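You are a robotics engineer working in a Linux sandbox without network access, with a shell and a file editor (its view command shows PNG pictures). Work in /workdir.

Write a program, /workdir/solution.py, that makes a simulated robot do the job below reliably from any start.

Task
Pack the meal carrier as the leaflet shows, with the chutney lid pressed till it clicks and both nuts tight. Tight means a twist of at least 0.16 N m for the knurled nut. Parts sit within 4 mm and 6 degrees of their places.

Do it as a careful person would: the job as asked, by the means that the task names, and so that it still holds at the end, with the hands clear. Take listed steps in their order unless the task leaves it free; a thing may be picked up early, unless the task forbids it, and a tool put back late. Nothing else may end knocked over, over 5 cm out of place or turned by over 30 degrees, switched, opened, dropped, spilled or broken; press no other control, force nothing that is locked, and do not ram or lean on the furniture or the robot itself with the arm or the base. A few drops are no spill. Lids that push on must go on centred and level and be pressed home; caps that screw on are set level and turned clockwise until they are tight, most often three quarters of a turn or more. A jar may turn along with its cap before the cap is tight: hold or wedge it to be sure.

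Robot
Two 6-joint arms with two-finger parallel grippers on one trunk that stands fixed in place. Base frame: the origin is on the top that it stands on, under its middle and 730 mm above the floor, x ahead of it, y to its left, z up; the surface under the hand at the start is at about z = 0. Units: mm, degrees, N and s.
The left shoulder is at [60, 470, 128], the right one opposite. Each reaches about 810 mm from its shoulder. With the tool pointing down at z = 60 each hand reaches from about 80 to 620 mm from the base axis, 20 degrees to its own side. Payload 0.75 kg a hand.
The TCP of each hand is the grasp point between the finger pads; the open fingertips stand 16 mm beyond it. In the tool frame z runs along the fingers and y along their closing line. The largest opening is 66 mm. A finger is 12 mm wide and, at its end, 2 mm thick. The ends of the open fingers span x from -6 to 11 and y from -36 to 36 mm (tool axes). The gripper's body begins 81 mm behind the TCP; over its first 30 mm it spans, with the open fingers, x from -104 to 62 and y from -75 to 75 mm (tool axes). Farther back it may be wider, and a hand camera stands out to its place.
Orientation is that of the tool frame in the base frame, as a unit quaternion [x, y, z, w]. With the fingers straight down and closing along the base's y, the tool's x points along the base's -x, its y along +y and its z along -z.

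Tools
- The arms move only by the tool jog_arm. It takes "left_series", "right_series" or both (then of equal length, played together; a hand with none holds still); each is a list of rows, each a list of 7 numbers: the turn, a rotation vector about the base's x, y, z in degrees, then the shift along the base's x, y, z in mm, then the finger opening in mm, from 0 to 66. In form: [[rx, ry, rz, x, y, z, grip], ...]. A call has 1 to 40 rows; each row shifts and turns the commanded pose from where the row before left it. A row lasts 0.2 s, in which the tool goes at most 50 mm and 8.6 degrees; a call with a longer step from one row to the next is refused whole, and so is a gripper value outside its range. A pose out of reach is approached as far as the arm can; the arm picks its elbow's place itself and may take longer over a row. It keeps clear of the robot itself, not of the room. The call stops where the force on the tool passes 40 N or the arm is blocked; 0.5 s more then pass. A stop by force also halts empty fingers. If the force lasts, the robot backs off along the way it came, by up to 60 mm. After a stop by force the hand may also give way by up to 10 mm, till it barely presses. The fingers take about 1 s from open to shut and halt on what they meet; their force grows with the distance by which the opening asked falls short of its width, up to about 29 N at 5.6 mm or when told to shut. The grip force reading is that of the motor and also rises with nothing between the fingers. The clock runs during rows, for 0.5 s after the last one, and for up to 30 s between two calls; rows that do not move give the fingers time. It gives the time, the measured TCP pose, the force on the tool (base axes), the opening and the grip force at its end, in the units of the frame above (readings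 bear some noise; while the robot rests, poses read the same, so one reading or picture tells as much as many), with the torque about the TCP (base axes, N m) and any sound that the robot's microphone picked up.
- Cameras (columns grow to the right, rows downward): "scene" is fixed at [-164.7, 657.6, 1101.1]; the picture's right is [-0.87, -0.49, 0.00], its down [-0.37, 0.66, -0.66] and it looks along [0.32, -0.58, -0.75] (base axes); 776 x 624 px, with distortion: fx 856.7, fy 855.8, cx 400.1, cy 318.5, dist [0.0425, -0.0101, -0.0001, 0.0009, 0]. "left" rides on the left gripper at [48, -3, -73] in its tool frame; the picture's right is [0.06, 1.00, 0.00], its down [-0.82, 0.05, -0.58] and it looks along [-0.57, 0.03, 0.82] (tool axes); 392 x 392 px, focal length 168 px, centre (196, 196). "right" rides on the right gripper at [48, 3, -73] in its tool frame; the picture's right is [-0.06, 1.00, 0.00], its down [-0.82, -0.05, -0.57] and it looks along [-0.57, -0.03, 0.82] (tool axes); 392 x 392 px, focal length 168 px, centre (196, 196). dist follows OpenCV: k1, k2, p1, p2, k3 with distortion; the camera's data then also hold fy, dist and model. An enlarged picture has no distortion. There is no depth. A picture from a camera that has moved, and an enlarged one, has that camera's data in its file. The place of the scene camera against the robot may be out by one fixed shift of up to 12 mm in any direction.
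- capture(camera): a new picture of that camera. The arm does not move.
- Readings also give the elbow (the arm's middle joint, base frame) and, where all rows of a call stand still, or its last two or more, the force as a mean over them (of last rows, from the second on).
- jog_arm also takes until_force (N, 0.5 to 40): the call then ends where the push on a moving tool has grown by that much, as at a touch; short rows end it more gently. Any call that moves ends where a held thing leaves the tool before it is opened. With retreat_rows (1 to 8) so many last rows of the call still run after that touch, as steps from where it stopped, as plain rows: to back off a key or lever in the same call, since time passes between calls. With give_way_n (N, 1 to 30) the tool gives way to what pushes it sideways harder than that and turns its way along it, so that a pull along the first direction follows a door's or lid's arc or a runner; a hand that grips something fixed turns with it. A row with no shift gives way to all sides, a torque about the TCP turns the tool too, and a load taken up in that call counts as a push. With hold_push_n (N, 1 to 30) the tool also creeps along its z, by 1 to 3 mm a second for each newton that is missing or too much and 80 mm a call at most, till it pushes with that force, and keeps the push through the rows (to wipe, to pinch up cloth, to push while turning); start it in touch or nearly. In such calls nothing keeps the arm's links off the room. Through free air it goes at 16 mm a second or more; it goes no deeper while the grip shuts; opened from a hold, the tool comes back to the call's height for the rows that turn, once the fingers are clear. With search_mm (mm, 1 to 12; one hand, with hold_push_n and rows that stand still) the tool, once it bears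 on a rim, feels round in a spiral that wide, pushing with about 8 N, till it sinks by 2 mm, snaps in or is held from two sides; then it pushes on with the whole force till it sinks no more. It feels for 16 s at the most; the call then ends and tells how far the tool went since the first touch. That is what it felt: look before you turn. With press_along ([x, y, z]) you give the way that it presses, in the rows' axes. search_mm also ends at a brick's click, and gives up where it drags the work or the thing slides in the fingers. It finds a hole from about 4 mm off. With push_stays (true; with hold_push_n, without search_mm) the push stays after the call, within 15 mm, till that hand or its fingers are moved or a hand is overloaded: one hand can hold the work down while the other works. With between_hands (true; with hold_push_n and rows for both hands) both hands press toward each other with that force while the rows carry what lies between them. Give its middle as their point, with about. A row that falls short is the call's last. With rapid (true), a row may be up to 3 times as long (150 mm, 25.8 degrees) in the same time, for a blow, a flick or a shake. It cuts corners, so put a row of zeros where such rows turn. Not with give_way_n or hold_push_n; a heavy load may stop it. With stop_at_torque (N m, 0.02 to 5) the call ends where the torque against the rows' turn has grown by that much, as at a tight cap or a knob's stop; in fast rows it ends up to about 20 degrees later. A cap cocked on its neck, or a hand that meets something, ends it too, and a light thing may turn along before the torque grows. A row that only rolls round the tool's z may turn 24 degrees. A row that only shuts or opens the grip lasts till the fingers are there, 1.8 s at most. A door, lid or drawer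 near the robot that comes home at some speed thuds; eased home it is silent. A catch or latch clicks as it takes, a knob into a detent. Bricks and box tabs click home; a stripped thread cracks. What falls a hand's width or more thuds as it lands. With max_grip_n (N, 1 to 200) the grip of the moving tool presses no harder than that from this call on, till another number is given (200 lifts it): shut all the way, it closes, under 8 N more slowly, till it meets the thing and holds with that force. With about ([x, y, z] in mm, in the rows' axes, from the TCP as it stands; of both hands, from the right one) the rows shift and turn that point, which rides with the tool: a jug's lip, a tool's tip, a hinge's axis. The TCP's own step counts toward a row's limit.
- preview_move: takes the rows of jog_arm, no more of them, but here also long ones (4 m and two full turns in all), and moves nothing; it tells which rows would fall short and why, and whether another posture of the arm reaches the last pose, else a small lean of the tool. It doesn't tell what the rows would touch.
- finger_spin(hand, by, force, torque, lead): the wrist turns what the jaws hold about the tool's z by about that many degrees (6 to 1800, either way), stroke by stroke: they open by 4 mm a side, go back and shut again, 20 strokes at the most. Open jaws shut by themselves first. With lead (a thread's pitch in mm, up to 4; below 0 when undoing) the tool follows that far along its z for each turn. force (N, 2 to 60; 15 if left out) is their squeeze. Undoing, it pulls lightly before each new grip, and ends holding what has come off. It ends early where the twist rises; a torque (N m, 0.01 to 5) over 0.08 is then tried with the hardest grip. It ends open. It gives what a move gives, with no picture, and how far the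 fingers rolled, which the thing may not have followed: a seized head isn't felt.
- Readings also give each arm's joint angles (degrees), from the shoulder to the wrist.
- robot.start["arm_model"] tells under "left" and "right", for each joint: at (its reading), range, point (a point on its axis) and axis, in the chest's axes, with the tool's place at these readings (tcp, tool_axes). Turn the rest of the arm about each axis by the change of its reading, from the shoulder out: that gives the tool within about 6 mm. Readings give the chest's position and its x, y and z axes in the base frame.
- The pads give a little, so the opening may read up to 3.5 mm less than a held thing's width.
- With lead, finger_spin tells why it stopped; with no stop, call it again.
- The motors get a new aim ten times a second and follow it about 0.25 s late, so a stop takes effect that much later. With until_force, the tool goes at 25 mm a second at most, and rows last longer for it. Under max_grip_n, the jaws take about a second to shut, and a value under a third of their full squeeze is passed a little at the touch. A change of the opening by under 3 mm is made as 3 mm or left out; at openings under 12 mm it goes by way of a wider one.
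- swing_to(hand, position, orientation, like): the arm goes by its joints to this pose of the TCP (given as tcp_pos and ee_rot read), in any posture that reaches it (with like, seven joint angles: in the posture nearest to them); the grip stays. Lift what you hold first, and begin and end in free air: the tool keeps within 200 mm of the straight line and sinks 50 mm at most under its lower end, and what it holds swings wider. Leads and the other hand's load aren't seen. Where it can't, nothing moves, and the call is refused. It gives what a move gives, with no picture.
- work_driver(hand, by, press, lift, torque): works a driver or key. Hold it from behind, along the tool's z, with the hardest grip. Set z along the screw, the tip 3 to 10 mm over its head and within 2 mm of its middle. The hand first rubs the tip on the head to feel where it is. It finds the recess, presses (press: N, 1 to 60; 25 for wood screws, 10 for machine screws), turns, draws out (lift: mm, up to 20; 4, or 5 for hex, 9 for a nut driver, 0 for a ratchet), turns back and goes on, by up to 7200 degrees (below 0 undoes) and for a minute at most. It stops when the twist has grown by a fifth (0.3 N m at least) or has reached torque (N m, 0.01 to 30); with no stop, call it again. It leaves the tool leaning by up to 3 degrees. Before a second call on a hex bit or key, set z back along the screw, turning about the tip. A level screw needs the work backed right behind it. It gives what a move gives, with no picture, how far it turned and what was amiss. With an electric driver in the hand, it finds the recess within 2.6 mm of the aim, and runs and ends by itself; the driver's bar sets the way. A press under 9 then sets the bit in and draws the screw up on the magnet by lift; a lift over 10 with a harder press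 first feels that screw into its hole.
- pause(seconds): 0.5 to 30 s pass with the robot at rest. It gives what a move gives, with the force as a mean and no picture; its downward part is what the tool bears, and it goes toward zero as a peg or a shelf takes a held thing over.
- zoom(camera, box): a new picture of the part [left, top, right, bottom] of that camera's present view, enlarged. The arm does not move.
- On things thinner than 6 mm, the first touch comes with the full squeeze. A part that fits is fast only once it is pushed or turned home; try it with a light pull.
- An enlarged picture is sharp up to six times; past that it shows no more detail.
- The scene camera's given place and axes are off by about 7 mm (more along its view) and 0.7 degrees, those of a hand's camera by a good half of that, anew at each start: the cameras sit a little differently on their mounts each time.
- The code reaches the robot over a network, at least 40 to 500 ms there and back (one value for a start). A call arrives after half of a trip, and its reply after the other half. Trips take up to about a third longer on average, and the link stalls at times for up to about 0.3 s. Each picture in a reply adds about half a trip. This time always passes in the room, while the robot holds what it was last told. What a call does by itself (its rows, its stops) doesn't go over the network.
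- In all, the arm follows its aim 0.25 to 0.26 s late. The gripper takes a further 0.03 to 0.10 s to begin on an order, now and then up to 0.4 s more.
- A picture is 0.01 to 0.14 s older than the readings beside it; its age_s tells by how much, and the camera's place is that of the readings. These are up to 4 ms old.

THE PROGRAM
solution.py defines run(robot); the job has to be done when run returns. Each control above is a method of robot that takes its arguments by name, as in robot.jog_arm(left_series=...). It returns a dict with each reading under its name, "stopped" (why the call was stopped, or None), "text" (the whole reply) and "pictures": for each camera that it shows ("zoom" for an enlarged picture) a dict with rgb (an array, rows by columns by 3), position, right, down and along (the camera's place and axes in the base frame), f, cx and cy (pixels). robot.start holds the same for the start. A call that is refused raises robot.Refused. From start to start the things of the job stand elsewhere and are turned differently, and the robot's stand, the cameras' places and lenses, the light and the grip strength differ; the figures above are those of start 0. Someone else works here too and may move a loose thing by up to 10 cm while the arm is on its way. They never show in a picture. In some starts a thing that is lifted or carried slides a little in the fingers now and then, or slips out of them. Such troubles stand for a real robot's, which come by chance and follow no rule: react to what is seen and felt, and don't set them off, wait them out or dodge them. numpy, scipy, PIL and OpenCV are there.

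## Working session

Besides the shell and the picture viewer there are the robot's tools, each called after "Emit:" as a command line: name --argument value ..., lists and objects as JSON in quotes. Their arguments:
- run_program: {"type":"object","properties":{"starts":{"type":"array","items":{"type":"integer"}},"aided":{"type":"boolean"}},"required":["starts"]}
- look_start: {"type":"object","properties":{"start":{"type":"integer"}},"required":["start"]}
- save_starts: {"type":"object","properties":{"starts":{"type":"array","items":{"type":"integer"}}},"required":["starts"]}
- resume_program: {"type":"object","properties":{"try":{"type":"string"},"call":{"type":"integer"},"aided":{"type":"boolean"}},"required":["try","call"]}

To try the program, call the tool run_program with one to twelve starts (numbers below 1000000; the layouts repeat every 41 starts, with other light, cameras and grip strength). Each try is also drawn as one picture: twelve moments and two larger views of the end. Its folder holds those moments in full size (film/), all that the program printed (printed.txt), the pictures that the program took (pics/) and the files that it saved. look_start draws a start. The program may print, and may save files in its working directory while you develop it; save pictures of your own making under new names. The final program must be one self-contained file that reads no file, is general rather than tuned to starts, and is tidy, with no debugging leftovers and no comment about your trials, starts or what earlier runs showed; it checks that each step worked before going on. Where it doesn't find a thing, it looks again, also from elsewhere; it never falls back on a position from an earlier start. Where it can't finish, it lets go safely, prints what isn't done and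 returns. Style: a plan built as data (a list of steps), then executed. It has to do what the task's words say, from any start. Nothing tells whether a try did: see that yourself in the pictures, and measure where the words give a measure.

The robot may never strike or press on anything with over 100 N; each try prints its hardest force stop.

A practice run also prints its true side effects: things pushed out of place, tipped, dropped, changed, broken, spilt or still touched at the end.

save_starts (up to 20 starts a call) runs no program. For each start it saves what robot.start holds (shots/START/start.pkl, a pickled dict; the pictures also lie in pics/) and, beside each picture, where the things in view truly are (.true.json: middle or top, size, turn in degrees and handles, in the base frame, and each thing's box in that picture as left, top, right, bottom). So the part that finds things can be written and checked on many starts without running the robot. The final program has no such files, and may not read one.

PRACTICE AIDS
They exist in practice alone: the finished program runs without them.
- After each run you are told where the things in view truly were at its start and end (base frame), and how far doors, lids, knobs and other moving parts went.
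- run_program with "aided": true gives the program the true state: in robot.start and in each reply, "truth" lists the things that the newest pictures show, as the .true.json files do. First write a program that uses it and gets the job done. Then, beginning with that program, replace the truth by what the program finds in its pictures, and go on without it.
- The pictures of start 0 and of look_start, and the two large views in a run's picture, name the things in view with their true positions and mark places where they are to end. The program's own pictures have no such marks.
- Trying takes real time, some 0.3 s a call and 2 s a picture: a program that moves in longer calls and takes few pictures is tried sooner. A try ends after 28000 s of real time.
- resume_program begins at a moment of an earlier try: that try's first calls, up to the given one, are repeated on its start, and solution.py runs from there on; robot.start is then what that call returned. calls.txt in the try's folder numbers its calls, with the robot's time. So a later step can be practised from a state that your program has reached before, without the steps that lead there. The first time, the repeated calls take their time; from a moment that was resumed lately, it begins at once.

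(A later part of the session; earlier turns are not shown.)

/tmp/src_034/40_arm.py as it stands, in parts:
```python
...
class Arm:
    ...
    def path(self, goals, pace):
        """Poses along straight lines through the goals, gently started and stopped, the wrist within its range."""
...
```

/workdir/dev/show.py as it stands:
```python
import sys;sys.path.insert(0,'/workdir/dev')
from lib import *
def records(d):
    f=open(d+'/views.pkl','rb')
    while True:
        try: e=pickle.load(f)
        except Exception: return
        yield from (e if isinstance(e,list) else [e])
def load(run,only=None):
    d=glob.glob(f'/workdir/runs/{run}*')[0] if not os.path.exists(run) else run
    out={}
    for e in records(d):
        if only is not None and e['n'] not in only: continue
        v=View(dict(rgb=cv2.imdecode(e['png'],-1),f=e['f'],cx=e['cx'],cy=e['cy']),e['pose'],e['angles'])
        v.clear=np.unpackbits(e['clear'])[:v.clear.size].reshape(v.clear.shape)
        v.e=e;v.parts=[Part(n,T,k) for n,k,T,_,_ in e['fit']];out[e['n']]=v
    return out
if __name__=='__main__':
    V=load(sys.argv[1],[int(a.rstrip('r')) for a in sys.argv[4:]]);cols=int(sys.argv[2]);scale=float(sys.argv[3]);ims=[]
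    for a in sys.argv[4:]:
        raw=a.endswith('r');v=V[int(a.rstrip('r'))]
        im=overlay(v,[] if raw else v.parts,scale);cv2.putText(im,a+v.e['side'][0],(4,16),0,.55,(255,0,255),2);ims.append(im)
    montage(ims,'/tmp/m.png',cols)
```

Emit:
run_program --starts '[128,129,130,131,132,133,134,135,136,137,138,139]' --aided true

```text
start 128: the program ran to its end; ended at 1249 s after 660 calls; force stops 0; side effects: none; picture: runs/035_start128/film.png
truly, at the start (base frame, mm): meal carrier frame middle [344.0, -87.0, 84.0], turned -90.0 degrees; rice meal tin middle [246.0, 243.0, 25.0], turned -90.0 degrees; lentil meal tin middle [236.0, -365.0, 25.0], turned -91.0 degrees; date meal tin middle [396.0, 242.0, 25.0], turned -90.0 degrees; chutney pot middle [316.0, 107.0, 17.0], turned -90.0 degrees; meal carrier lid middle [370.0, -368.0, 12.0], turned -91.0 degrees; carrying handle middle [464.0, -354.0, 28.0], turned -91.0 degrees; carrier spoon middle [421.0, 102.0, 67.0], turned -90.0 degrees; chutney lid middle [216.0, 108.0, 12.0], turned -90.0 degrees; knurled nut middle [242.0, -231.0, 12.0], turned -91.0 degrees; knurled nut middle [342.0, -232.0, 12.0], turned -91.0 degrees; carrier parts tray middle [331.0, -332.0, 6.0], turned -91.0 degrees; meal tin tray middle [321.0, 207.0, 17.0], turned -90.0 degrees; meal carrier leaflet middle [608.0, -67.0, 133.0], turned -91.0 degrees
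truly, at the end (base frame, mm): meal carrier frame middle [227.0, -40.0, 84.0], turned 179.0 degrees; rice meal tin middle [226.0, -53.0, 26.0], turned -1.0 degrees; lentil meal tin middle [227.0, -53.0, 68.0], turned 179.0 degrees; date meal tin middle [227.0, -54.0, 110.0], turned -1.0 degrees; meal carrier lid middle [228.0, -54.0, 139.0], turned -1.0 degrees; carrying handle middle [228.0, -53.0, 171.0], turned 179.0 degrees; carrier spoon middle [226.0, 18.0, 68.0], turned -179.0 degrees; knurled nut middle [299.0, -55.0, 160.0], turned -143.0 degrees; knurled nut middle [155.0, -52.0, 160.0], turned -141.0 degrees; meal tin tray middle [321.0, 207.0, 17.0], turned -90.0 degrees; carrier parts tray middle [331.0, -332.0, 6.0], turned -91.0 degrees; meal carrier leaflet middle [608.0, -67.0, 133.0], turned -91.0 degrees
The meal carrier is packed.
calls 660 pics 221 cpu 194

start 129: the program ran to its end; ended at 1132 s after 611 calls; force stops 0; side effects: none; picture: runs/035_start129/film.png
truly, at the start (base frame, mm): meal carrier frame middle [360.0, -66.0, 84.0], turned -91.0 degrees; rice meal tin middle [243.0, 245.0, 25.0], turned -84.0 degrees; lentil meal tin middle [244.0, -370.0, 25.0], turned -88.0 degrees; date meal tin middle [392.0, 261.0, 25.0], turned -84.0 degrees; chutney pot middle [327.0, 118.0, 17.0], turned -84.0 degrees; meal carrier lid middle [378.0, -366.0, 12.0], turned -88.0 degrees; carrying handle middle [471.0, -349.0, 28.0], turned -88.0 degrees; carrier spoon middle [432.0, 124.0, 67.0], turned -84.0 degrees; chutney lid middle [227.0, 107.0, 12.0], turned -84.0 degrees; knurled nut middle [244.0, -235.0, 12.0], turned -88.0 degrees; knurled nut middle [344.0, -232.0, 12.0], turned -88.0 degrees;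 meal tin tray middle [321.0, 218.0, 17.0], turned -84.0 degrees; meal carrier leaflet middle [631.0, -45.0, 133.0], turned -89.0 degrees; carrier parts tray middle [337.0, -332.0, 6.0], turned -88.0 degrees
truly, at the end (base frame, mm): meal carrier frame middle [217.0, -22.0, 84.0], turned 180.0 degrees; rice meal tin middle [216.0, -35.0, 26.0], turned 0.0 degrees; lentil meal tin middle [216.0, -36.0, 68.0], turned 180.0 degrees; date meal tin middle [217.0, -36.0, 110.0], turned 0.0 degrees; meal carrier lid middle [217.0, -35.0, 139.0], turned 0.0 degrees; carrying handle middle [217.0, -34.0, 171.0], turned 180.0 degrees; carrier spoon middle [217.0, 37.0, 68.0], turned 177.0 degrees; knurled nut middle [145.0, -35.0, 160.0], turned 163.0 degrees; knurled nut middle [289.0, -36.0, 160.0], turned -141.0 degrees; meal tin tray middle [321.0, 218.0, 17.0], turned -84.0 degrees; carrier parts tray middle [337.0, -332.0, 6.0], turned -88.0 degrees
The meal carrier is packed.
calls 611 pics 213 cpu 190

start 130: the program ran to its end; ended at 1140 s after 648 calls; force stops 0; side effects: none; picture: runs/035_start130/film.png
truly, at the start (base frame, mm): meal carrier frame middle [356.0, -71.0, 84.0], turned -99.0 degrees; rice meal tin middle [229.0, 242.0, 25.0], turned -81.0 degrees; lentil meal tin middle [240.0, -373.0, 25.0], turned -90.0 degrees; date meal tin middle [378.0, 266.0, 25.0], turned -81.0 degrees; chutney pot middle [319.0, 120.0, 17.0], turned -81.0 degrees; meal carrier lid middle [374.0, -374.0, 12.0], turned -90.0 degrees; carrying handle middle [468.0, -359.0, 28.0], turned -90.0 degrees; carrier spoon middle [424.0, 131.0, 67.0], turned -81.0 degrees; chutney lid middle [221.0, 104.0, 12.0], turned -81.0 degrees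; knurled nut middle [245.0, -238.0, 12.0], turned -90.0 degrees; knurled nut middle [345.0, -238.0, 12.0], turned -90.0 degrees; carrier parts tray middle [334.0, -338.0, 6.0], turned -90.0 degrees; meal tin tray middle [309.0, 219.0, 17.0], turned -81.0 degrees; meal carrier leaflet middle [618.0, -81.0, 133.0], turned -88.0 degrees
truly, at the end (base frame, mm): meal carrier frame middle [238.0, -30.0, 84.0], turned 180.0 degrees; rice meal tin middle [238.0, -43.0, 26.0], turned 0.0 degrees; lentil meal tin middle [237.0, -44.0, 68.0], turned 180.0 degrees; date meal tin middle [238.0, -43.0, 110.0], turned 0.0 degrees; meal carrier lid middle [238.0, -42.0, 139.0], turned 0.0 degrees; carrying handle middle [237.0, -42.0, 171.0], turned 179.0 degrees; carrier spoon middle [235.0, 29.0, 68.0], turned 179.0 degrees; knurled nut middle [310.0, -43.0, 160.0], turned -142.0 degrees; knurled nut middle [166.0, -43.0, 160.0], turned -147.0 degrees; meal tin tray middle [309.0, 220.0, 17.0], turned -81.0 degrees; carrier parts tray middle [334.0, -338.0, 6.0], turned -90.0 degrees; meal carrier leaflet middle [618.0, -81.0, 133.0], turned -88.0 degrees
The meal carrier is packed.
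calls 648 pics 215 cpu 192

start 131: the program ran to its end; ended at 1313 s after 629 calls; force stops 0; side effects: none; picture: runs/035_start131/film.png
truly, at the start (base frame, mm): meal carrier frame middle [348.0, -49.0, 84.0], turned -94.0 degrees; rice meal tin middle [250.0, 243.0, 25.0], turned -90.0 degrees; lentil meal tin middle [244.0, -374.0, 25.0], turned -91.0 degrees; date meal tin middle [400.0, 242.0, 25.0], turned -90.0 degrees; chutney pot middle [319.0, 108.0, 17.0], turned -90.0 degrees; meal carrier lid middle [378.0, -376.0, 12.0], turned -91.0 degrees; carrying handle middle [472.0, -362.0, 28.0], turned -91.0 degrees; carrier spoon middle [424.0, 102.0, 67.0], turned -90.0 degrees; chutney lid middle [219.0, 108.0, 12.0], turned -90.0 degrees; knurled nut middle [250.0, -239.0, 12.0], turned -91.0 degrees; knurled nut middle [350.0, -241.0, 12.0], turned -91.0 degrees; carrier parts tray middle [339.0, -340.0, 6.0], turned -91.0 degrees; meal tin tray middle [324.0, 208.0, 17.0], turned -90.0 degrees; meal carrier leaflet middle [626.0, -84.0, 133.0], turned -91.0 degrees
truly, at the end (base frame, mm): meal carrier frame middle [231.0, -34.0, 84.0], turned -180.0 degrees; rice meal tin middle [231.0, -47.0, 26.0], turned 0.0 degrees; lentil meal tin middle [230.0, -48.0, 68.0], turned -180.0 degrees; date meal tin middle [231.0, -48.0, 110.0], turned 0.0 degrees; meal carrier lid middle [231.0, -48.0, 139.0], turned 0.0 degrees; carrying handle middle [231.0, -48.0, 171.0], turned -180.0 degrees; carrier spoon middle [228.0, 25.0, 68.0], turned -178.0 degrees; knurled nut middle [303.0, -48.0, 160.0], turned -136.0 degrees; knurled nut middle [159.0, -48.0, 160.0], turned -128.0 degrees; meal tin tray middle [324.0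, 208.0, 17.0], turned -90.0 degrees; carrier parts tray middle [339.0, -340.0, 6.0], turned -91.0 degrees; meal carrier leaflet middle [626.0, -84.0, 133.0], turned -91.0 degrees
The meal carrier is packed.
calls 629 pics 217 cpu 198

start 132: the program ran to its end; ended at 1133 s after 639 calls; force stops 0; side effects: none; picture: runs/035_start132/film.png
truly, at the start (base frame, mm): meal carrier frame middle [380.0, -5.0, 84.0], turned -103.0 degrees; rice meal tin middle [268.0, 296.0, 25.0], turned -92.0 degrees; lentil meal tin middle [231.0, -302.0, 25.0], turned -94.0 degrees; date meal tin middle [418.0, 292.0, 25.0], turned -92.0 degrees; chutney pot middle [334.0, 159.0, 17.0], turned -92.0 degrees; meal carrier lid middle [364.0, -311.0, 12.0], turned -94.0 degrees; carrying handle middle [459.0, -302.0, 28.0], turned -94.0 degrees; carrier spoon middle [438.0, 151.0, 67.0], turned -92.0 degrees; chutney lid middle [234.0, 162.0, 12.0], turned -92.0 degrees; knurled nut middle [243.0, -167.0, 12.0], turned -94.0 degrees; knurled nut middle [343.0, -174.0, 12.0], turned -94.0 degrees; carrier parts tray middle [327.0, -273.0, 6.0], turned -94.0 degrees; meal tin tray middle [342.0, 259.0, 17.0], turned -92.0 degrees; meal carrier leaflet middle [625.0, -10.0, 133.0], turned -90.0 degrees
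truly, at the end (base frame, mm): meal carrier frame middle [216.0, -23.0, 84.0], turned 179.0 degrees; rice meal tin middle [216.0, -37.0, 26.0], turned -1.0 degrees; lentil meal tin middle [215.0, -37.0, 68.0], turned 179.0 degrees; date meal tin middle [216.0, -37.0, 110.0], turned -1.0 degrees; meal carrier lid middle [216.0, -36.0, 139.0], turned -1.0 degrees; carrying handle middle [216.0, -37.0, 171.0], turned 179.0 degrees; carrier spoon middle [218.0, 36.0, 68.0], turned 178.0 degrees; knurled nut middle [144.0, -35.0, 160.0], turned 118.0 degrees; knurled nut middle [288.0, -38.0, 160.0], turned -149.0 degrees; carrier parts tray middle [327.0, -273.0, 6.0], turned -94.0 degrees; meal tin tray middle [342.0, 259.0, 17.0], turned -92.0 degrees
The meal carrier is packed.
calls 639 pics 213 cpu 206

start 133: the program ran to its end; ended at 1113 s after 636 calls; force stops 0; side effects: none; picture: runs/035_start133/film.png
truly, at the start (base frame, mm): meal carrier frame middle [338.0, -52.0, 84.0], turned -105.0 degrees; rice meal tin middle [265.0, 255.0, 25.0], turned -90.0 degrees; lentil meal tin middle [232.0, -375.0, 25.0], turned -91.0 degrees; date meal tin middle [415.0, 255.0, 25.0], turned -90.0 degrees; chutney pot middle [335.0, 120.0, 17.0], turned -90.0 degrees; meal carrier lid middle [366.0, -376.0, 12.0], turned -91.0 degrees; carrying handle middle [460.0, -363.0, 28.0], turned -91.0 degrees; carrier spoon middle [440.0, 115.0, 67.0], turned -90.0 degrees; chutney lid middle [235.0, 120.0, 12.0], turned -90.0 degrees; knurled nut middle [238.0, -240.0, 12.0], turned -91.0 degrees; knurled nut middle [338.0, -241.0, 12.0], turned -91.0 degrees; carrier parts tray middle [327.0, -341.0, 6.0], turned -91.0 degrees; meal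 tin tray middle [340.0, 220.0, 17.0], turned -90.0 degrees; meal carrier leaflet middle [623.0, -89.0, 133.0], turned -91.0 degrees
truly, at the end (base frame, mm): meal carrier frame middle [219.0, -24.0, 84.0], turned 180.0 degrees; rice meal tin middle [218.0, -37.0, 26.0], turned 0.0 degrees; lentil meal tin middle [218.0, -38.0, 68.0], turned 179.0 degrees; date meal tin middle [218.0, -38.0, 110.0], turned 0.0 degrees; meal carrier lid middle [219.0, -38.0, 139.0], turned -1.0 degrees; carrying handle middle [219.0, -39.0, 171.0], turned 180.0 degrees; carrier spoon middle [217.0, 35.0, 68.0], turned 179.0 degrees; knurled nut middle [147.0, -37.0, 160.0], turned -141.0 degrees; knurled nut middle [291.0, -38.0, 160.0], turned -144.0 degrees; meal tin tray middle [340.0, 220.0, 17.0], turned -90.0 degrees; carrier parts tray middle [327.0, -341.0, 6.0], turned -91.0 degrees
The meal carrier is packed.
calls 636 pics 215 cpu 202

start 134: the program ran to its end; ended at 1288 s after 652 calls; force stops 0; side effects: none; picture: runs/035_start134/film.png
truly, at the start (base frame, mm): meal carrier frame middle [344.0, -65.0, 84.0], turned -97.0 degrees; rice meal tin middle [260.0, 234.0, 25.0], turned -90.0 degrees; lentil meal tin middle [247.0, -374.0, 25.0], turned -88.0 degrees; date meal tin middle [410.0, 235.0, 25.0], turned -90.0 degrees; chutney pot middle [330.0, 100.0, 17.0], turned -90.0 degrees; meal carrier lid middle [381.0, -370.0, 12.0], turned -88.0 degrees; carrying handle middle [475.0, -352.0, 28.0], turned -88.0 degrees; carrier spoon middle [435.0, 95.0, 67.0], turned -90.0 degrees; chutney lid middle [230.0, 99.0, 12.0], turned -90.0 degrees; knurled nut middle [247.0, -239.0, 12.0], turned -88.0 degrees; knurled nut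 middle [347.0, -236.0, 12.0], turned -88.0 degrees; carrier parts tray middle [340.0, -336.0, 6.0], turned -88.0 degrees; meal tin tray middle [335.0, 200.0, 17.0], turned -90.0 degrees; meal carrier leaflet middle [615.0, -90.0, 133.0], turned -89.0 degrees
truly, at the end (base frame, mm): meal carrier frame middle [214.0, -23.0, 84.0], turned -180.0 degrees; rice meal tin middle [214.0, -36.0, 26.0], turned 0.0 degrees; lentil meal tin middle [214.0, -36.0, 68.0], turned -180.0 degrees; date meal tin middle [213.0, -37.0, 110.0], turned 0.0 degrees; meal carrier lid middle [214.0, -36.0, 139.0], turned 0.0 degrees; carrying handle middle [214.0, -35.0, 171.0], turned -180.0 degrees; carrier spoon middle [213.0, 36.0, 68.0], turned -179.0 degrees; knurled nut middle [286.0, -36.0, 160.0], turned -127.0 degrees; knurled nut middle [142.0, -36.0, 160.0], turned -128.0 degrees; meal tin tray middle [335.0, 200.0, 17.0], turned -90.0 degrees; carrier parts tray middle [340.0, -336.0, 6.0], turned -88.0 degrees; meal carrier leaflet middle [615.0, -90.0, 133.0], turned -89.0 degrees
The meal carrier is packed.
calls 652 pics 215 cpu 198

start 135: the program ran to its end; ended at 1121 s after 630 calls; force stops 0; side effects: none; picture: runs/035_start135/film.png
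truly, at the start (base frame, mm): meal carrier frame middle [380.0, -54.0, 84.0], turned -101.0 degrees; rice meal tin middle [243.0, 252.0, 25.0], turned -91.0 degrees; lentil meal tin middle [247.0, -358.0, 25.0], turned -95.0 degrees; date meal tin middle [393.0, 249.0, 25.0], turned -91.0 degrees; chutney pot middle [311.0, 116.0, 17.0], turned -91.0 degrees; meal carrier lid middle [381.0, -370.0, 12.0], turned -95.0 degrees; carrying handle middle [476.0, -364.0, 28.0], turned -95.0 degrees; carrier spoon middle [416.0, 109.0, 67.0], turned -91.0 degrees; chutney lid middle [211.0, 117.0, 12.0], turned -91.0 degrees; knurled nut middle [263.0, -224.0, 12.0], turned -95.0 degrees; knurled nut middle [363.0, -233.0, 12.0], turned -95.0 degrees; carrier parts tray middle [344.0, -332.0, 6.0], turned -95.0 degrees; meal tin tray middle [318.0, 215.0, 17.0], turned -91.0 degrees
truly, at the end (base frame, mm): meal carrier frame middle [226.0, -31.0, 84.0], turned 177.0 degrees; rice meal tin middle [226.0, -43.0, 26.0], turned -3.0 degrees; lentil meal tin middle [225.0, -44.0, 68.0], turned 177.0 degrees; date meal tin middle [226.0, -45.0, 110.0], turned -3.0 degrees; meal carrier lid middle [226.0, -45.0, 139.0], turned -3.0 degrees; carrying handle middle [225.0, -45.0, 171.0], turned 178.0 degrees; carrier spoon middle [229.0, 28.0, 68.0], turned 177.0 degrees; knurled nut middle [298.0, -48.0, 160.0], turned 166.0 degrees; knurled nut middle [154.0, -41.0, 160.0], turned -157.0 degrees; meal tin tray middle [318.0, 215.0, 17.0], turned -91.0 degrees; carrier parts tray middle [344.0, -332.0, 6.0], turned -95.0 degrees
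The meal carrier is packed.
calls 630 pics 213 cpu 199

start 136: the program ran to its end; ended at 1254 s after 656 calls; force stops 0; side effects: none; picture: runs/035_start136/film.png
truly, at the start (base frame, mm): meal carrier frame middle [362.0, -55.0, 84.0], turned -88.0 degrees; rice meal tin middle [275.0, 245.0, 25.0], turned -93.0 degrees; lentil meal tin middle [239.0, -355.0, 25.0], turned -93.0 degrees; date meal tin middle [425.0, 238.0, 25.0], turned -93.0 degrees; chutney pot middle [338.0, 107.0, 17.0], turned -93.0 degrees; meal carrier lid middle [373.0, -362.0, 12.0], turned -93.0 degrees; carrying handle middle [468.0, -352.0, 28.0], turned -93.0 degrees; carrier spoon middle [443.0, 97.0, 67.0], turned -93.0 degrees; chutney lid middle [238.0, 112.0, 12.0], turned -93.0 degrees; knurled nut middle [250.0, -220.0, 12.0], turned -93.0 degrees; knurled nut middle [350.0, -226.0, 12.0], turned -93.0 degrees; carrier parts tray middle [335.0, -325.0, 6.0], turned -93.0 degrees; meal carrier leaflet middle [630.0, -43.0, 133.0], turned -90.0 degrees
truly, at the end (base frame, mm): meal carrier frame middle [223.0, -24.0, 84.0], turned -178.0 degrees; rice meal tin middle [222.0, -37.0, 26.0], turned 2.0 degrees; lentil meal tin middle [223.0, -38.0, 68.0], turned -178.0 degrees; date meal tin middle [224.0, -38.0, 110.0], turned 2.0 degrees; meal carrier lid middle [225.0, -38.0, 139.0], turned 2.0 degrees; carrying handle middle [224.0, -38.0, 171.0], turned -178.0 degrees; carrier spoon middle [221.0, 34.0, 68.0], turned -178.0 degrees; knurled nut middle [151.0, -40.0, 160.0], turned -146.0 degrees; knurled nut middle [295.0, -35.0, 160.0], turned -144.0 degrees; meal tin tray middle [348.0, 207.0, 17.0], turned -93.0 degrees; carrier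 parts tray middle [335.0, -325.0, 6.0], turned -93.0 degrees
The meal carrier is packed.
calls 656 pics 223 cpu 203

start 137: the program ran to its end; ended at 1293 s after 637 calls; force stops 0; side effects: none; picture: runs/035_start137/film.png
truly, at the start (base frame, mm): meal carrier frame middle [350.0, -2.0, 84.0], turned -84.0 degrees; rice meal tin middle [257.0, 289.0, 25.0], turned -88.0 degrees; lentil meal tin middle [246.0, -304.0, 25.0], turned -92.0 degrees; date meal tin middle [407.0, 295.0, 25.0], turned -88.0 degrees; chutney pot middle [332.0, 157.0, 17.0], turned -88.0 degrees; meal carrier lid middle [380.0, -309.0, 12.0], turned -92.0 degrees; carrying handle middle [474.0, -298.0, 28.0], turned -92.0 degrees; carrier spoon middle [437.0, 156.0, 67.0], turned -88.0 degrees; chutney lid middle [232.0, 153.0, 12.0], turned -88.0 degrees; knurled nut middle [255.0, -169.0, 12.0], turned -92.0 degrees; knurled nut middle [355.0, -173.0, 12.0], turned -92.0 degrees; carrier parts tray middle [341.0, -272.0, 6.0], turned -92.0 degrees; meal tin tray middle [333.0, 257.0, 17.0], turned -88.0 degrees; meal carrier leaflet middle [622.0, -17.0, 133.0], turned -89.0 degrees
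truly, at the end (base frame, mm): meal carrier frame middle [224.0, -30.0, 84.0], turned 178.0 degrees; rice meal tin middle [224.0, -43.0, 26.0], turned -2.0 degrees; lentil meal tin middle [224.0, -44.0, 68.0], turned 178.0 degrees; date meal tin middle [224.0, -44.0, 110.0], turned -2.0 degrees; meal carrier lid middle [224.0, -44.0, 139.0], turned -2.0 degrees; carrying handle middle [224.0, -44.0, 171.0], turned 178.0 degrees; carrier spoon middle [226.0, 29.0, 68.0], turned 178.0 degrees; knurled nut middle [152.0, -42.0, 160.0], turned -55.0 degrees; knurled nut middle [296.0, -46.0, 160.0], turned 159.0 degrees; carrier parts tray middle [341.0, -272.0, 6.0], turned -92.0 degrees; meal tin tray middle [333.0, 257.0, 17.0], turned -88.0 degrees
The meal carrier is packed.
calls 637 pics 211 cpu 187

start 138: the program ran to its end; ended at 483 s after 202 calls; force stops 0; side effects: none; picture: runs/035_start138/film.png
truly, at the start (base frame, mm): meal carrier frame middle [352.0, -59.0, 84.0], turned -84.0 degrees; rice meal tin middle [238.0, 240.0, 25.0], turned -81.0 degrees; lentil meal tin middle [235.0, -356.0, 25.0], turned -95.0 degrees; date meal tin middle [386.0, 263.0, 25.0], turned -81.0 degrees; chutney pot middle [327.0, 117.0, 17.0], turned -81.0 degrees; meal carrier lid middle [369.0, -367.0, 12.0], turned -95.0 degrees; carrying handle middle [464.0, -359.0, 28.0], turned -95.0 degrees; carrier spoon middle [432.0, 128.0, 67.0], turned -81.0 degrees; chutney lid middle [229.0, 102.0, 12.0], turned -81.0 degrees; knurled nut middle [250.0, -222.0, 12.0], turned -95.0 degrees; knurled nut middle [350.0, -230.0, 12.0], turned -95.0 degrees; meal tin tray middle [317.0, 217.0, 17.0], turned -81.0 degrees; meal carrier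 leaflet middle [627.0, -35.0, 133.0], turned -88.0 degrees; carrier parts tray middle [332.0, -329.0, 6.0], turned -95.0 degrees
truly, at the end (base frame, mm): meal carrier frame middle [227.0, -25.0, 84.0], turned -179.0 degrees; rice meal tin middle [227.0, -37.0, 26.0], turned 1.0 degrees; lentil meal tin middle [333.0, -359.0, 35.0], turned -93.0 degrees; date meal tin middle [386.0, 263.0, 25.0], turned -81.0 degrees; chutney pot middle [327.0, 117.0, 17.0], turned -81.0 degrees; meal carrier lid middle [379.0, -367.0, 12.0], turned -93.0 degrees; carrying handle middle [464.0, -359.0, 28.0], turned -95.0 degrees; carrier spoon middle [432.0, 128.0, 67.0], turned -81.0 degrees; chutney lid middle [229.0, 102.0, 12.0], turned -81.0 degrees; knurled nut middle [250.0, -222.0, 12.0], turned -95.0 degrees; knurled nut middle [350.0, -230.0, 12.0], turned -95.0 degrees; carrier parts tray middle [332.0, -329.0, 6.0], turned -95.0 degrees; meal tin tray middle [317.0, 217.0, 17.0], turned -81.0 degrees; meal carrier leaflet middle [627.0, -35.0, 133.0], turned -88.0 degrees
put on lentil tin: the right arm was stopped (stopped in row 9 (right hand): the held thing left the tool; the commanded pose is now the measured one)
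put on lentil tin: the lentil tin was not found
put on lentil tin: the lentil tin was not found
put on lentil tin: the lentil tin was not found
put on lentil tin: the lentil tin was not found
put on lentil tin: the lentil tin was not found
Not done: put on lentil tin; put on date tin; put on chutney pot; put on chutney lid; press chutney lid; put on carrier lid; put on handle; put on first nut; screw down first nut; put on second nut; screw down second nut; put on spoon
calls 202 pics 84 cpu 117

start 139: the program ran to its end; ended at 1141 s after 622 calls; force stops 0; side effects: none; picture: runs/035_start139/film.png
truly, at the start (base frame, mm): meal carrier frame middle [354.0, -59.0, 84.0], turned -74.0 degrees; rice meal tin middle [263.0, 237.0, 25.0], turned -88.0 degrees; lentil meal tin middle [230.0, -375.0, 25.0], turned -91.0 degrees; date meal tin middle [413.0, 242.0, 25.0], turned -88.0 degrees; chutney pot middle [338.0, 105.0, 17.0], turned -88.0 degrees; meal carrier lid middle [364.0, -377.0, 12.0], turned -91.0 degrees; carrying handle middle [458.0, -364.0, 28.0], turned -91.0 degrees; carrier spoon middle [443.0, 103.0, 67.0], turned -88.0 degrees; chutney lid middle [238.0, 101.0, 12.0], turned -88.0 degrees; knurled nut middle [237.0, -240.0, 12.0], turned -91.0 degrees; knurled nut middle [337.0, -242.0, 12.0], turned -91.0 degrees; meal tin tray middle [340.0, 205.0, 17.0], turned -88.0 degrees; carrier parts tray middle [325.0, -342.0, 6.0], turned -91.0 degrees; meal carrier leaflet middle [632.0, -53.0, 133.0], turned -90.0 degrees
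truly, at the end (base frame, mm): meal carrier frame middle [230.0, -33.0, 84.0], turned 179.0 degrees; rice meal tin middle [229.0, -46.0, 26.0], turned -1.0 degrees; lentil meal tin middle [229.0, -47.0, 68.0], turned 179.0 degrees; date meal tin middle [230.0, -47.0, 110.0], turned -1.0 degrees; meal carrier lid middle [231.0, -47.0, 139.0], turned -1.0 degrees; carrying handle middle [229.0, -48.0, 171.0], turned 179.0 degrees; carrier spoon middle [228.0, 25.0, 68.0], turned 178.0 degrees; knurled nut middle [302.0, -48.0, 160.0], turned 156.0 degrees; knurled nut middle [158.0, -46.0, 160.0], turned -143.0 degrees; meal tin tray middle [340.0, 205.0, 17.0], turned -88.0 degrees; carrier parts tray middle [325.0, -342.0, 6.0], turned -91.0 degrees
The meal carrier is packed.
calls 622 pics 213 cpu 193
```

```bash
cd /workdir; dev/lg.sh 035_start138 4 4 230 | head -60; cat src/35_detect.py
```

```text
=== STEP 4 put on lentil tin from call 89 cpu 89 wall 631 rss 294
grip lentil tin [283.3 -360.8 50.] tilt [0. 0.] yaw -95.1 crowding 0.00 effort 0.87
 #90 t=226 r 16 [285.7, -354, 149] F [3.1, 1.1, -0.1] w 66.0 0.0 
locate lentil tin True r:le.90/431 rot [0. 0. 0.1] mm [0.3 0.3 -0.3] at [232.8 -359. 3.7] tilt [0. 0.] yaw -95.0
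 #92 t=228 r 7 [284.2, -354.4, 84.1] F [2.8, 2, -0.2] w 22.3 0.0 
reach 1 calls within 2 miss [0.1 0.5 -0.3 0.8] lean 0.4
locate lentil tin True r:le.77/314 rot [0. 0. 0.2] mm [0.1 0.8 -0.1] at [232.9 -358.1 3.6] tilt [0. 0.] yaw -94.8
 #94 t=231 r 8 [283.4, -354.3, 48.7] F [1.4, 0.9, -1.1] w 22.3 0.0 
 #95 t=232 r 3 [285.3, -353.7, 48.9] F [0.4, -0.5, -1.8] w 22.3 0.0 
reach 2 calls within 1.2 miss [0.2 -0.2 -0.4 1.] lean 0.2
locate lentil tin True r:le.77/236 rot [0. 0. 1.6] mm [0. 0.5 -0.1] at [232.9 -357.6 3.5] tilt [0. 0.] yaw -93.2
 #97 t=234 r 4 [285.5, -352.7, 49.5] F [2.8, 1.1, -1.3] w 22.3 0.0 
reach 1 calls within 1.2 miss [0.1 -0.4 0.6 0.3] lean 0.6
 #98 t=236 r 2 {'max_grip_n': 200} [285.4, -352.7, 49.5] F [2.1, 0, -0.3] w 3.1 33.4 [0.06, 0.04, 0.04]
 #99 t=238 r 8 [284.7, -352.6, 86.2] F [-1.7, -0.8, -3] w 3.1 32.6 
 #100 t=240 r 30 [285.2, -351.4, 229.3] F [0.2, -0.4, -1.9] w 0.0 23.2 STOP stopped in row 9 (right hand): the held thing left the tool; the commanded pose is now the measured one ['stopped in row 9 (right hand): the held thing le
TROUBLE Trouble('the right arm was stopped (stopped in row 9 (right hand): the held thing left the tool; the commanded pose is now the measured one)')
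RECOVER
 #101 t=242 r 2 {'max_grip_n': 200} [285.2, -351.5, 229.4] F [0.2, 0.1, 0.3] w 12.0 0.1 [0.1, -0.04, 0.04]
 #102 t=244 r 9 [286.2, -350.5, 266.4] F [0.8, -0.3, -1.8] w 12.0 0.1 
 #103 t=246 r 3 [285.9, -351, 268.2] F [0.8, -0.9, 0.2] w 66.0 0.0 
detect lentil tin 1 False 0.3s 
 #105 t=252 r 21 [300.5, -297.1, 267.2] F [0.5, 0.9, 0.2] w 66.0 0.0 
detect lentil tin 2 True 0.4s [446.2 -150.7 4.] tilt [0. 0.] yaw -135.0 err [113. 208.] -42
 #107 t=256 r 12 [446.7, -144, 225] F [-4.6, -3.3, -3.2] w 66.0 0.0 
 #109 t=258 r 7 [447.8, -245.1, 229.1] F [-0.4, -0.3, -0.9] w 66.0 0.0 
evidence lentil tin 0 [([333, -359, 35], 13, -93.0)]
 #111 t=263 r 15 [206.1, -330.3, 206.5] F [0.1, -0.3, -0.3] w 66.0 0.1 
detect lentil tin 2 True 1.4s [378.8 34.4 4.] tilt [0. 0.] yaw -177.4 err [46. 393.] -84
 #113 t=270 r 21 [378.1, 41.7, 222] F [1.3, 2.8, 1.2] w 66.0 0.0 
 #115 t=273 r 11 [381.5, -59.3, 227.2] F [4.5, 5.3, 2.8] w 66.0 0.2 
evidence lentil tin 0 [([333, -359, 35], 13, -93.0)]
 #117 t=282 r 31 [326.8, -240.2, 224.1] F [-3.7, -2.5, -1.5] w 66.0 0.0 
detect lentil tin 2 False 0.0s 
 #119 t=291 r 40 [344.6, -337.1, 220] F [-2.2, 0.1, -2.2] w 66.0 0.1 
 #120 t=292 r 3 [344.6, -337.6, 220.1] F [1.5, 0.9, 0.2] w 66.0 0.1 
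detect lentil tin 2 False 0.0s 
TROUBLE in recover Trouble('the lentil tin was not found')
RECOVER
 #122 t=295 r 9 [345.3, -336.4, 262.1] F [-1.7, -0.9, 0.1] w 66.0 0.1 
 #123 t=296 r 3 [345.6, -336.3, 261.5] F [-2.6, -0.6, -1.9] w 66.0 0.2 
detect lentil tin 1 True 0.3s [448.1 -182.6 4.] tilt [0. 0.] yaw -158.1 err [115. 176.] -65
 #125 t=301 r 18 [449, -175, 222.4] F [-3.2, -1.8, -1.9] w 66.0 0.0 
 #127 t=304 r 7 [450, -275.4, 230.1] F [2.1, 0.2, 0.6] w 66.0 0.1 
evidence lentil tin 0 [([333, -359, 35], 13, -93.0)]
 #129 t=308 r 9 [298, -298.1, 275.2] F [-1.7, -1, -1.1] w 66.0 0.1 
detect lentil tin 2 False 0.1s 
 #131 t=312 r 14 [207.9, -329.1, 203.4] F [0.8, -0.8, -0.3] w 66.0 0.0 
detect lentil tin 2 True 0.6s [377.1 21.8 4.] tilt [0. 0.] yaw -5.9 err [44. 381.] 87
 #133 t=318 r 21 [375, 30.1, 219.7] F [-0.9, -0.9, -0.8] w 66.0 0.1 
 #135 t=321 r 13 [377.7, -71.6, 226.6] F [3.7, 4.8, 3.2] w 66.0 0.1 
evidence lentil tin 0 [([333, -359, 35], 13, -93.0)]
 #137 t=330 r 31 [328.5, -241.4, 226.3] F [-2.8, -2.9, -1.7] w 66.0 0.0 
detect lentil tin 2 False 0.0s 
 #139 t=339 r 40 [343.6, -335.2, 219.9] F [-1.4, -0.4, -1.2] w 66.0 0.1 
 #140 t=341 r 3 [342.8, -335.6, 219.8] F [3.4, 1, -0.7] w 66.0 0.1 
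detect lentil tin 2 False 0.1s 
TROUBLE in recover Trouble('the lentil tin was not found')
RECOVER
 #142 t=343 r 9 [344.4, -334.9, 262.3] F [-1.7, -0.6, 0.2] w 66.0 0.0 
# ---------------------------------------------------------------- finding a part anywhere on the table

COLOURS = {  # the lowest and the highest hue, saturation and value
    "blue": ((195, 0.15, 0.2), (260, 1, 1)),
    "yellow": ((37, 0.5, 0.5), (65, 1, 1)),
    "red": ((-20, 0.3, 0.3), (17, 1, 1)),
    "green": ((55, 0.3, 0.1), (130, 1, 0.7)),
    "orange": ((14, 0.62, 0.5), (36, 1, 1)),
    "white": ((-60, 0, 0.55), (300, 0.32, 1)),
    "grey": ((-60, 0, 0.15), (300, 0.38, 1)),
    "black": ((-60, 0, 0), (300, 0.6, 0.35)),
    "light": ((-60, 0, 0.27), (300, 1, 1)),
    "wood": ((15, 0.28, 0.3), (55, 0.8, 1)),
}
MARKS = {  # circles on and round each part, as radius, height and colour
    "frame": [(35, PLATE, "grey"), (70, 0, "wood")],
    "rice tin": [(50.7, TIN_HEIGHT, "blue")],
    "lentil tin": [(50.7, TIN_HEIGHT, "yellow")],
    "date tin": [(50.7, TIN_HEIGHT, "red")],
    "chutney pot": [(6, 19, "green")],
    "chutney lid": [(10, CAP_TOP, "orange")],
    "carrier lid": [(40, 3, "white")],
    "handle": [(3, 44, "black"), (35, 0, "light")],
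    "nut": [(9, 15, "black"), (25, 0, "light")],
    "spoon": [(14, 0, "grey")],
    "lying handle": [(3, 11, "black"), (22, 0, "light")],
    "lying spoon": [(25, 0, "light")],
    "nut on edge": [(3, 22, "black"), (28, 0, "light")],
    "upturned nut": [(9, 11, "black"), (25, 0, "light")],
    "chutney lid on edge": [(3, 30, "orange")],
    "upturned chutney lid": [(16, 9, "orange")],
}
FIRST_TURNS = {"frame": range(0, 360, 12), "handle": range(0, 180, 8), "spoon": range(-180, 0, 45),
               "lying handle": range(0, 360, 8), "lying spoon": range(0, 360, 8),
               "nut on edge": range(0, 360, 20), "chutney lid on edge": range(0, 360, 20)}
DISCS = ("chutney pot", "chutney lid", "nut", "upturned nut", "upturned chutney lid")
EARED = ("rice tin", "lentil tin", "date tin", "carrier lid")
SEEN, LIKELY, FAINT = 0.5, 0.45, 0.3  # shares of a part's edges that a picture shows
CONVINCING = 30  # the evidence from which on a part counts as found


def with_stand(part):
    return [part, Part("spoon stand", part.pose)] if part.kind == "spoon" else [part]


def askew(parts):
    """The freedom of things that may have come to rest on the rim of a tray."""
    return Freedom(parts, parts[0].pose[:3, 3], (6, 6, 2), (2, 2, 4))


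def colour_share(views, spots, radius, height, colour):
    """For each spot, how much of a circle round it has this colour."""
    t = np.radians(np.arange(0, 360, 30))
    points = spots[:, None] + np.c_[radius * np.cos(t), radius * np.sin(t), height + 0 * t]
    hits, count = 0, 3
    for view in views:
        hsv = cv2.cvtColor(np.float32(view.rgb) / 255, cv2.COLOR_RGB2HSV)
        hsv[..., 0] = (hsv[..., 0] + 60) % 360 - 60
        matches = cv2.dilate(cv2.inRange(hsv, *COLOURS[colour]), np.ones((3, 3), np.uint8))
        pixels, depth = view.project(points)
        shown = view.shows(pixels) & (depth > 15)
        found = cv2.remap(matches, np.float32(pixels - 0.5), None, cv2.INTER_NEAREST)
        hits, count = hits + (shown & (found > 0)).sum(1), count + shown.sum(1)
    return hits / count


def scan(views, part, shifts, mm):
    """How well the part's edges lie on those in the views, to within mm, at each of these shifts."""
    score, group = np.zeros(len(shifts)), with_stand(part)
    for view in views:
        points, tangents = (np.vstack(each) for each in zip(*[each.edges(view.eye, 1.5 * mm) for each in group]))
        shown = ~np.any([each.hides(points, view.eye) for each in group], axis=0)
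        pixels, depth = view.project(points[shown])
        ahead = view.project(points[shown] + 0.01 * tangents[shown])[0] - pixels
        if depth.min() > 15:
            normals = ahead[:, ::-1] * [-1, 1] / np.maximum(norm(ahead, axis=1), 1e-9)[:, None]
            blur = int(np.clip(0.7 * mm * view.focal / np.median(depth) + 0.5, 1, 8))
            score += view.edge_score(view.project(points[shown] + shifts[:, None])[0], normals, blur)
    return score


def best_place(views, part, spots, attitudes, mm):
    """The best score among these spots and the part's poses over them, and the pose that has it."""
    found, middle = [], spots.mean(0)
    for attitude in attitudes:
        score = scan(views, part.at(shift(*middle) @ attitude), spots - middle, mm)
        found.append((score.max(), shift(*spots[score.argmax()]) @ attitude))
    return max(found, key=lambda entry: entry[0])


def turned(yaws):
    return [turn(Z, yaw) for yaw in yaws]


def resting(part, attitude):
    """The part's pose with this attitude and its lowest point at height 0."""
    return shift(z=-part.at(attitude).outline()[:, 2].min()) @ attitude


def propped(part, yaw):
    """The poses of a part that has one side up on something."""
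    return [resting(part, turn(side[:3, 0], degrees) @ turn(Z, yaw))
            for degrees, step in ((12, 45), (24, 30), (36, 30)) for side in turned(range(0, 360, step))]


def around(place, mm, step=4):
    return place[:3, 3] + np.mgrid[-mm:mm + 1:step, -mm:mm + 1:step, 0:1].reshape(3, -1).T


def find_ears(views, part, screens):
    """Turns a round part about its axis, where its ears show clearly better at another turn."""
    def tried(place):
        twin = part.at(place)
        return Fit(views, [twin], [sliding([twin], 2, 0.5)], screens).refine().quality(), twin.pose

    if part.kind in EARED and (before := tried(part.pose)[0]) < 0.78:
        attitudes = [pose(part.pose[:3, :3]) @ each for each in turned(range(-90, 90, 3))]
        quality, place = tried(best_place(views, part, around(part.pose, 0), attitudes, 2)[1])
        if quality > before + 0.06:
            part.pose = place


def search(views, part, spots, others, yaws=None, least=LIKELY):
    """Looks for a part at these spots and turns; where the views show enough of its edges, sets its pose."""
    first = turned(FIRST_TURNS.get(part.kind, [0]) if yaws is None else yaws)
    cells = np.unique(spots // 70, axis=0, return_inverse=True)[1].ravel()
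    found = sorted((best_place(views, part, spots[cells == n], first, 3) for n in set(cells)), key=lambda f: -f[0])
    best = 0.0
    for place in [place for score, place in found[:3] if score > 0.6 * found[0][0]]:
        if part.kind not in DISCS:
            one_sided = part.kind == "frame" or part.kind in FALLS
            turns = yaw_of(place) + np.arange(-12, 13, 3) if one_sided else range(-180, 0, 3)
            place = best_place(views, part, around(place, 4, 2), turned(turns), 2)[1]
        group = with_stand(part.at(place))
        freedom = askew(group) if part.kind in FALLS else sliding(group, 2, 2)
        quality = Fit(views, group, [freedom], others).solve(1).quality()
        if quality > max(best + 0.05, least):
            best, part.pose = quality, group[0].pose
    return best > 0


def detect(views, part, others, sign, least=LIKELY):
    """Searches the free room on one side of the table for a part, where the colours allow it."""
    x, y = np.mgrid[90:530:4, -130:500:4].reshape(2, -1)
    spots = np.c_[x, sign * y, np.full(len(x), 0 if part.kind == "frame" else TRAY_FLOOR)]
    for other in others:
        spots = spots[~other.covers(spots, 8)]
    for mark in MARKS[part.kind]:
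        spots = spots[colour_share(views, spots, *mark) > 0.4]
        if not len(spots):
            return False
    return search(views, part, spots, others, least=least)


def find_rim(views, parts):
    """Points on the rim of the tray that these parts lie on; none where the views do not show it."""
    tray, middle = Part("tray"), shift(*np.mean([part.pose[:2, 3] for part in parts], axis=0))
    for pair in (views[:2], views[2:]):
        if search(pair, tray, around(middle, 72), parts, range(0, 180, 4), FAINT):
            return tray.outline()
    return np.zeros((0, 3))


def evidence(views, part, place, others):
    """Fits a part that is near a place to two close views; the more of its edges they show, the higher."""
    guesses, best = [part.pose] if search(views[:1], part, around(place, 44), others) else [], 0
    if part.kind in THREADED:
        guesses.append(best_place(views, part, around(place, 36), propped(part, yaw_of(place)), 3)[1])
    for guess in guesses:
        both, group = [views[0], copy.copy(views[1])], with_stand(part.at(guess))
        fit = Fit(both, group, [askew(group), Freedom(both[1:], place[:3, 3], 0, 1)], others).solve()
        score, found = (fit.quality() - SEEN) * sum(fit.count.values()), group[0].pose
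        if score > best:
            best, part.pose = score, upright(found[:3, 3], yaw_of(found)) if tilt_of(found) < 2.5 else found
    return best
```

```bash
cd /workdir && python dev/show.py 035_start138 4 1 104r 106r 112r 118r 121r 124r 130r 138r; python - <<'E'
import sys;sys.path.insert(0,'dev')
from show import *
V=load('035_start138',[96,104,106,112,124])
for n,v in V.items():
    print(n,[(t['name'][:6],t['centre'],t['yaw'],t.get('tilt')) for t in v.e['truth'] if 'lentil' in t['name'] or 'carrier lid' in t['name']])
E
```

```text
96 [('lentil', [235.0, -356.0, 25.0], -95.0, 0), ('meal c', [369.0, -367.0, 12.0], -95.0, 0)]
104 [('lentil', [333.0, -359.0, 35.0], -93.0, 13), ('meal c', [379.0, -367.0, 12.0], -93.0, 0)]
106 [('lentil', [333.0, -359.0, 35.0], -93.0, 13), ('meal c', [379.0, -367.0, 12.0], -93.0, 0)]
112 [('lentil', [333.0, -359.0, 35.0], -93.0, 13), ('meal c', [379.0, -367.0, 12.0], -93.0, 0)]
124 [('lentil', [333.0, -359.0, 35.0], -93.0, 13), ('meal c', [379.0, -367.0, 12.0], -93.0, 0)]
```

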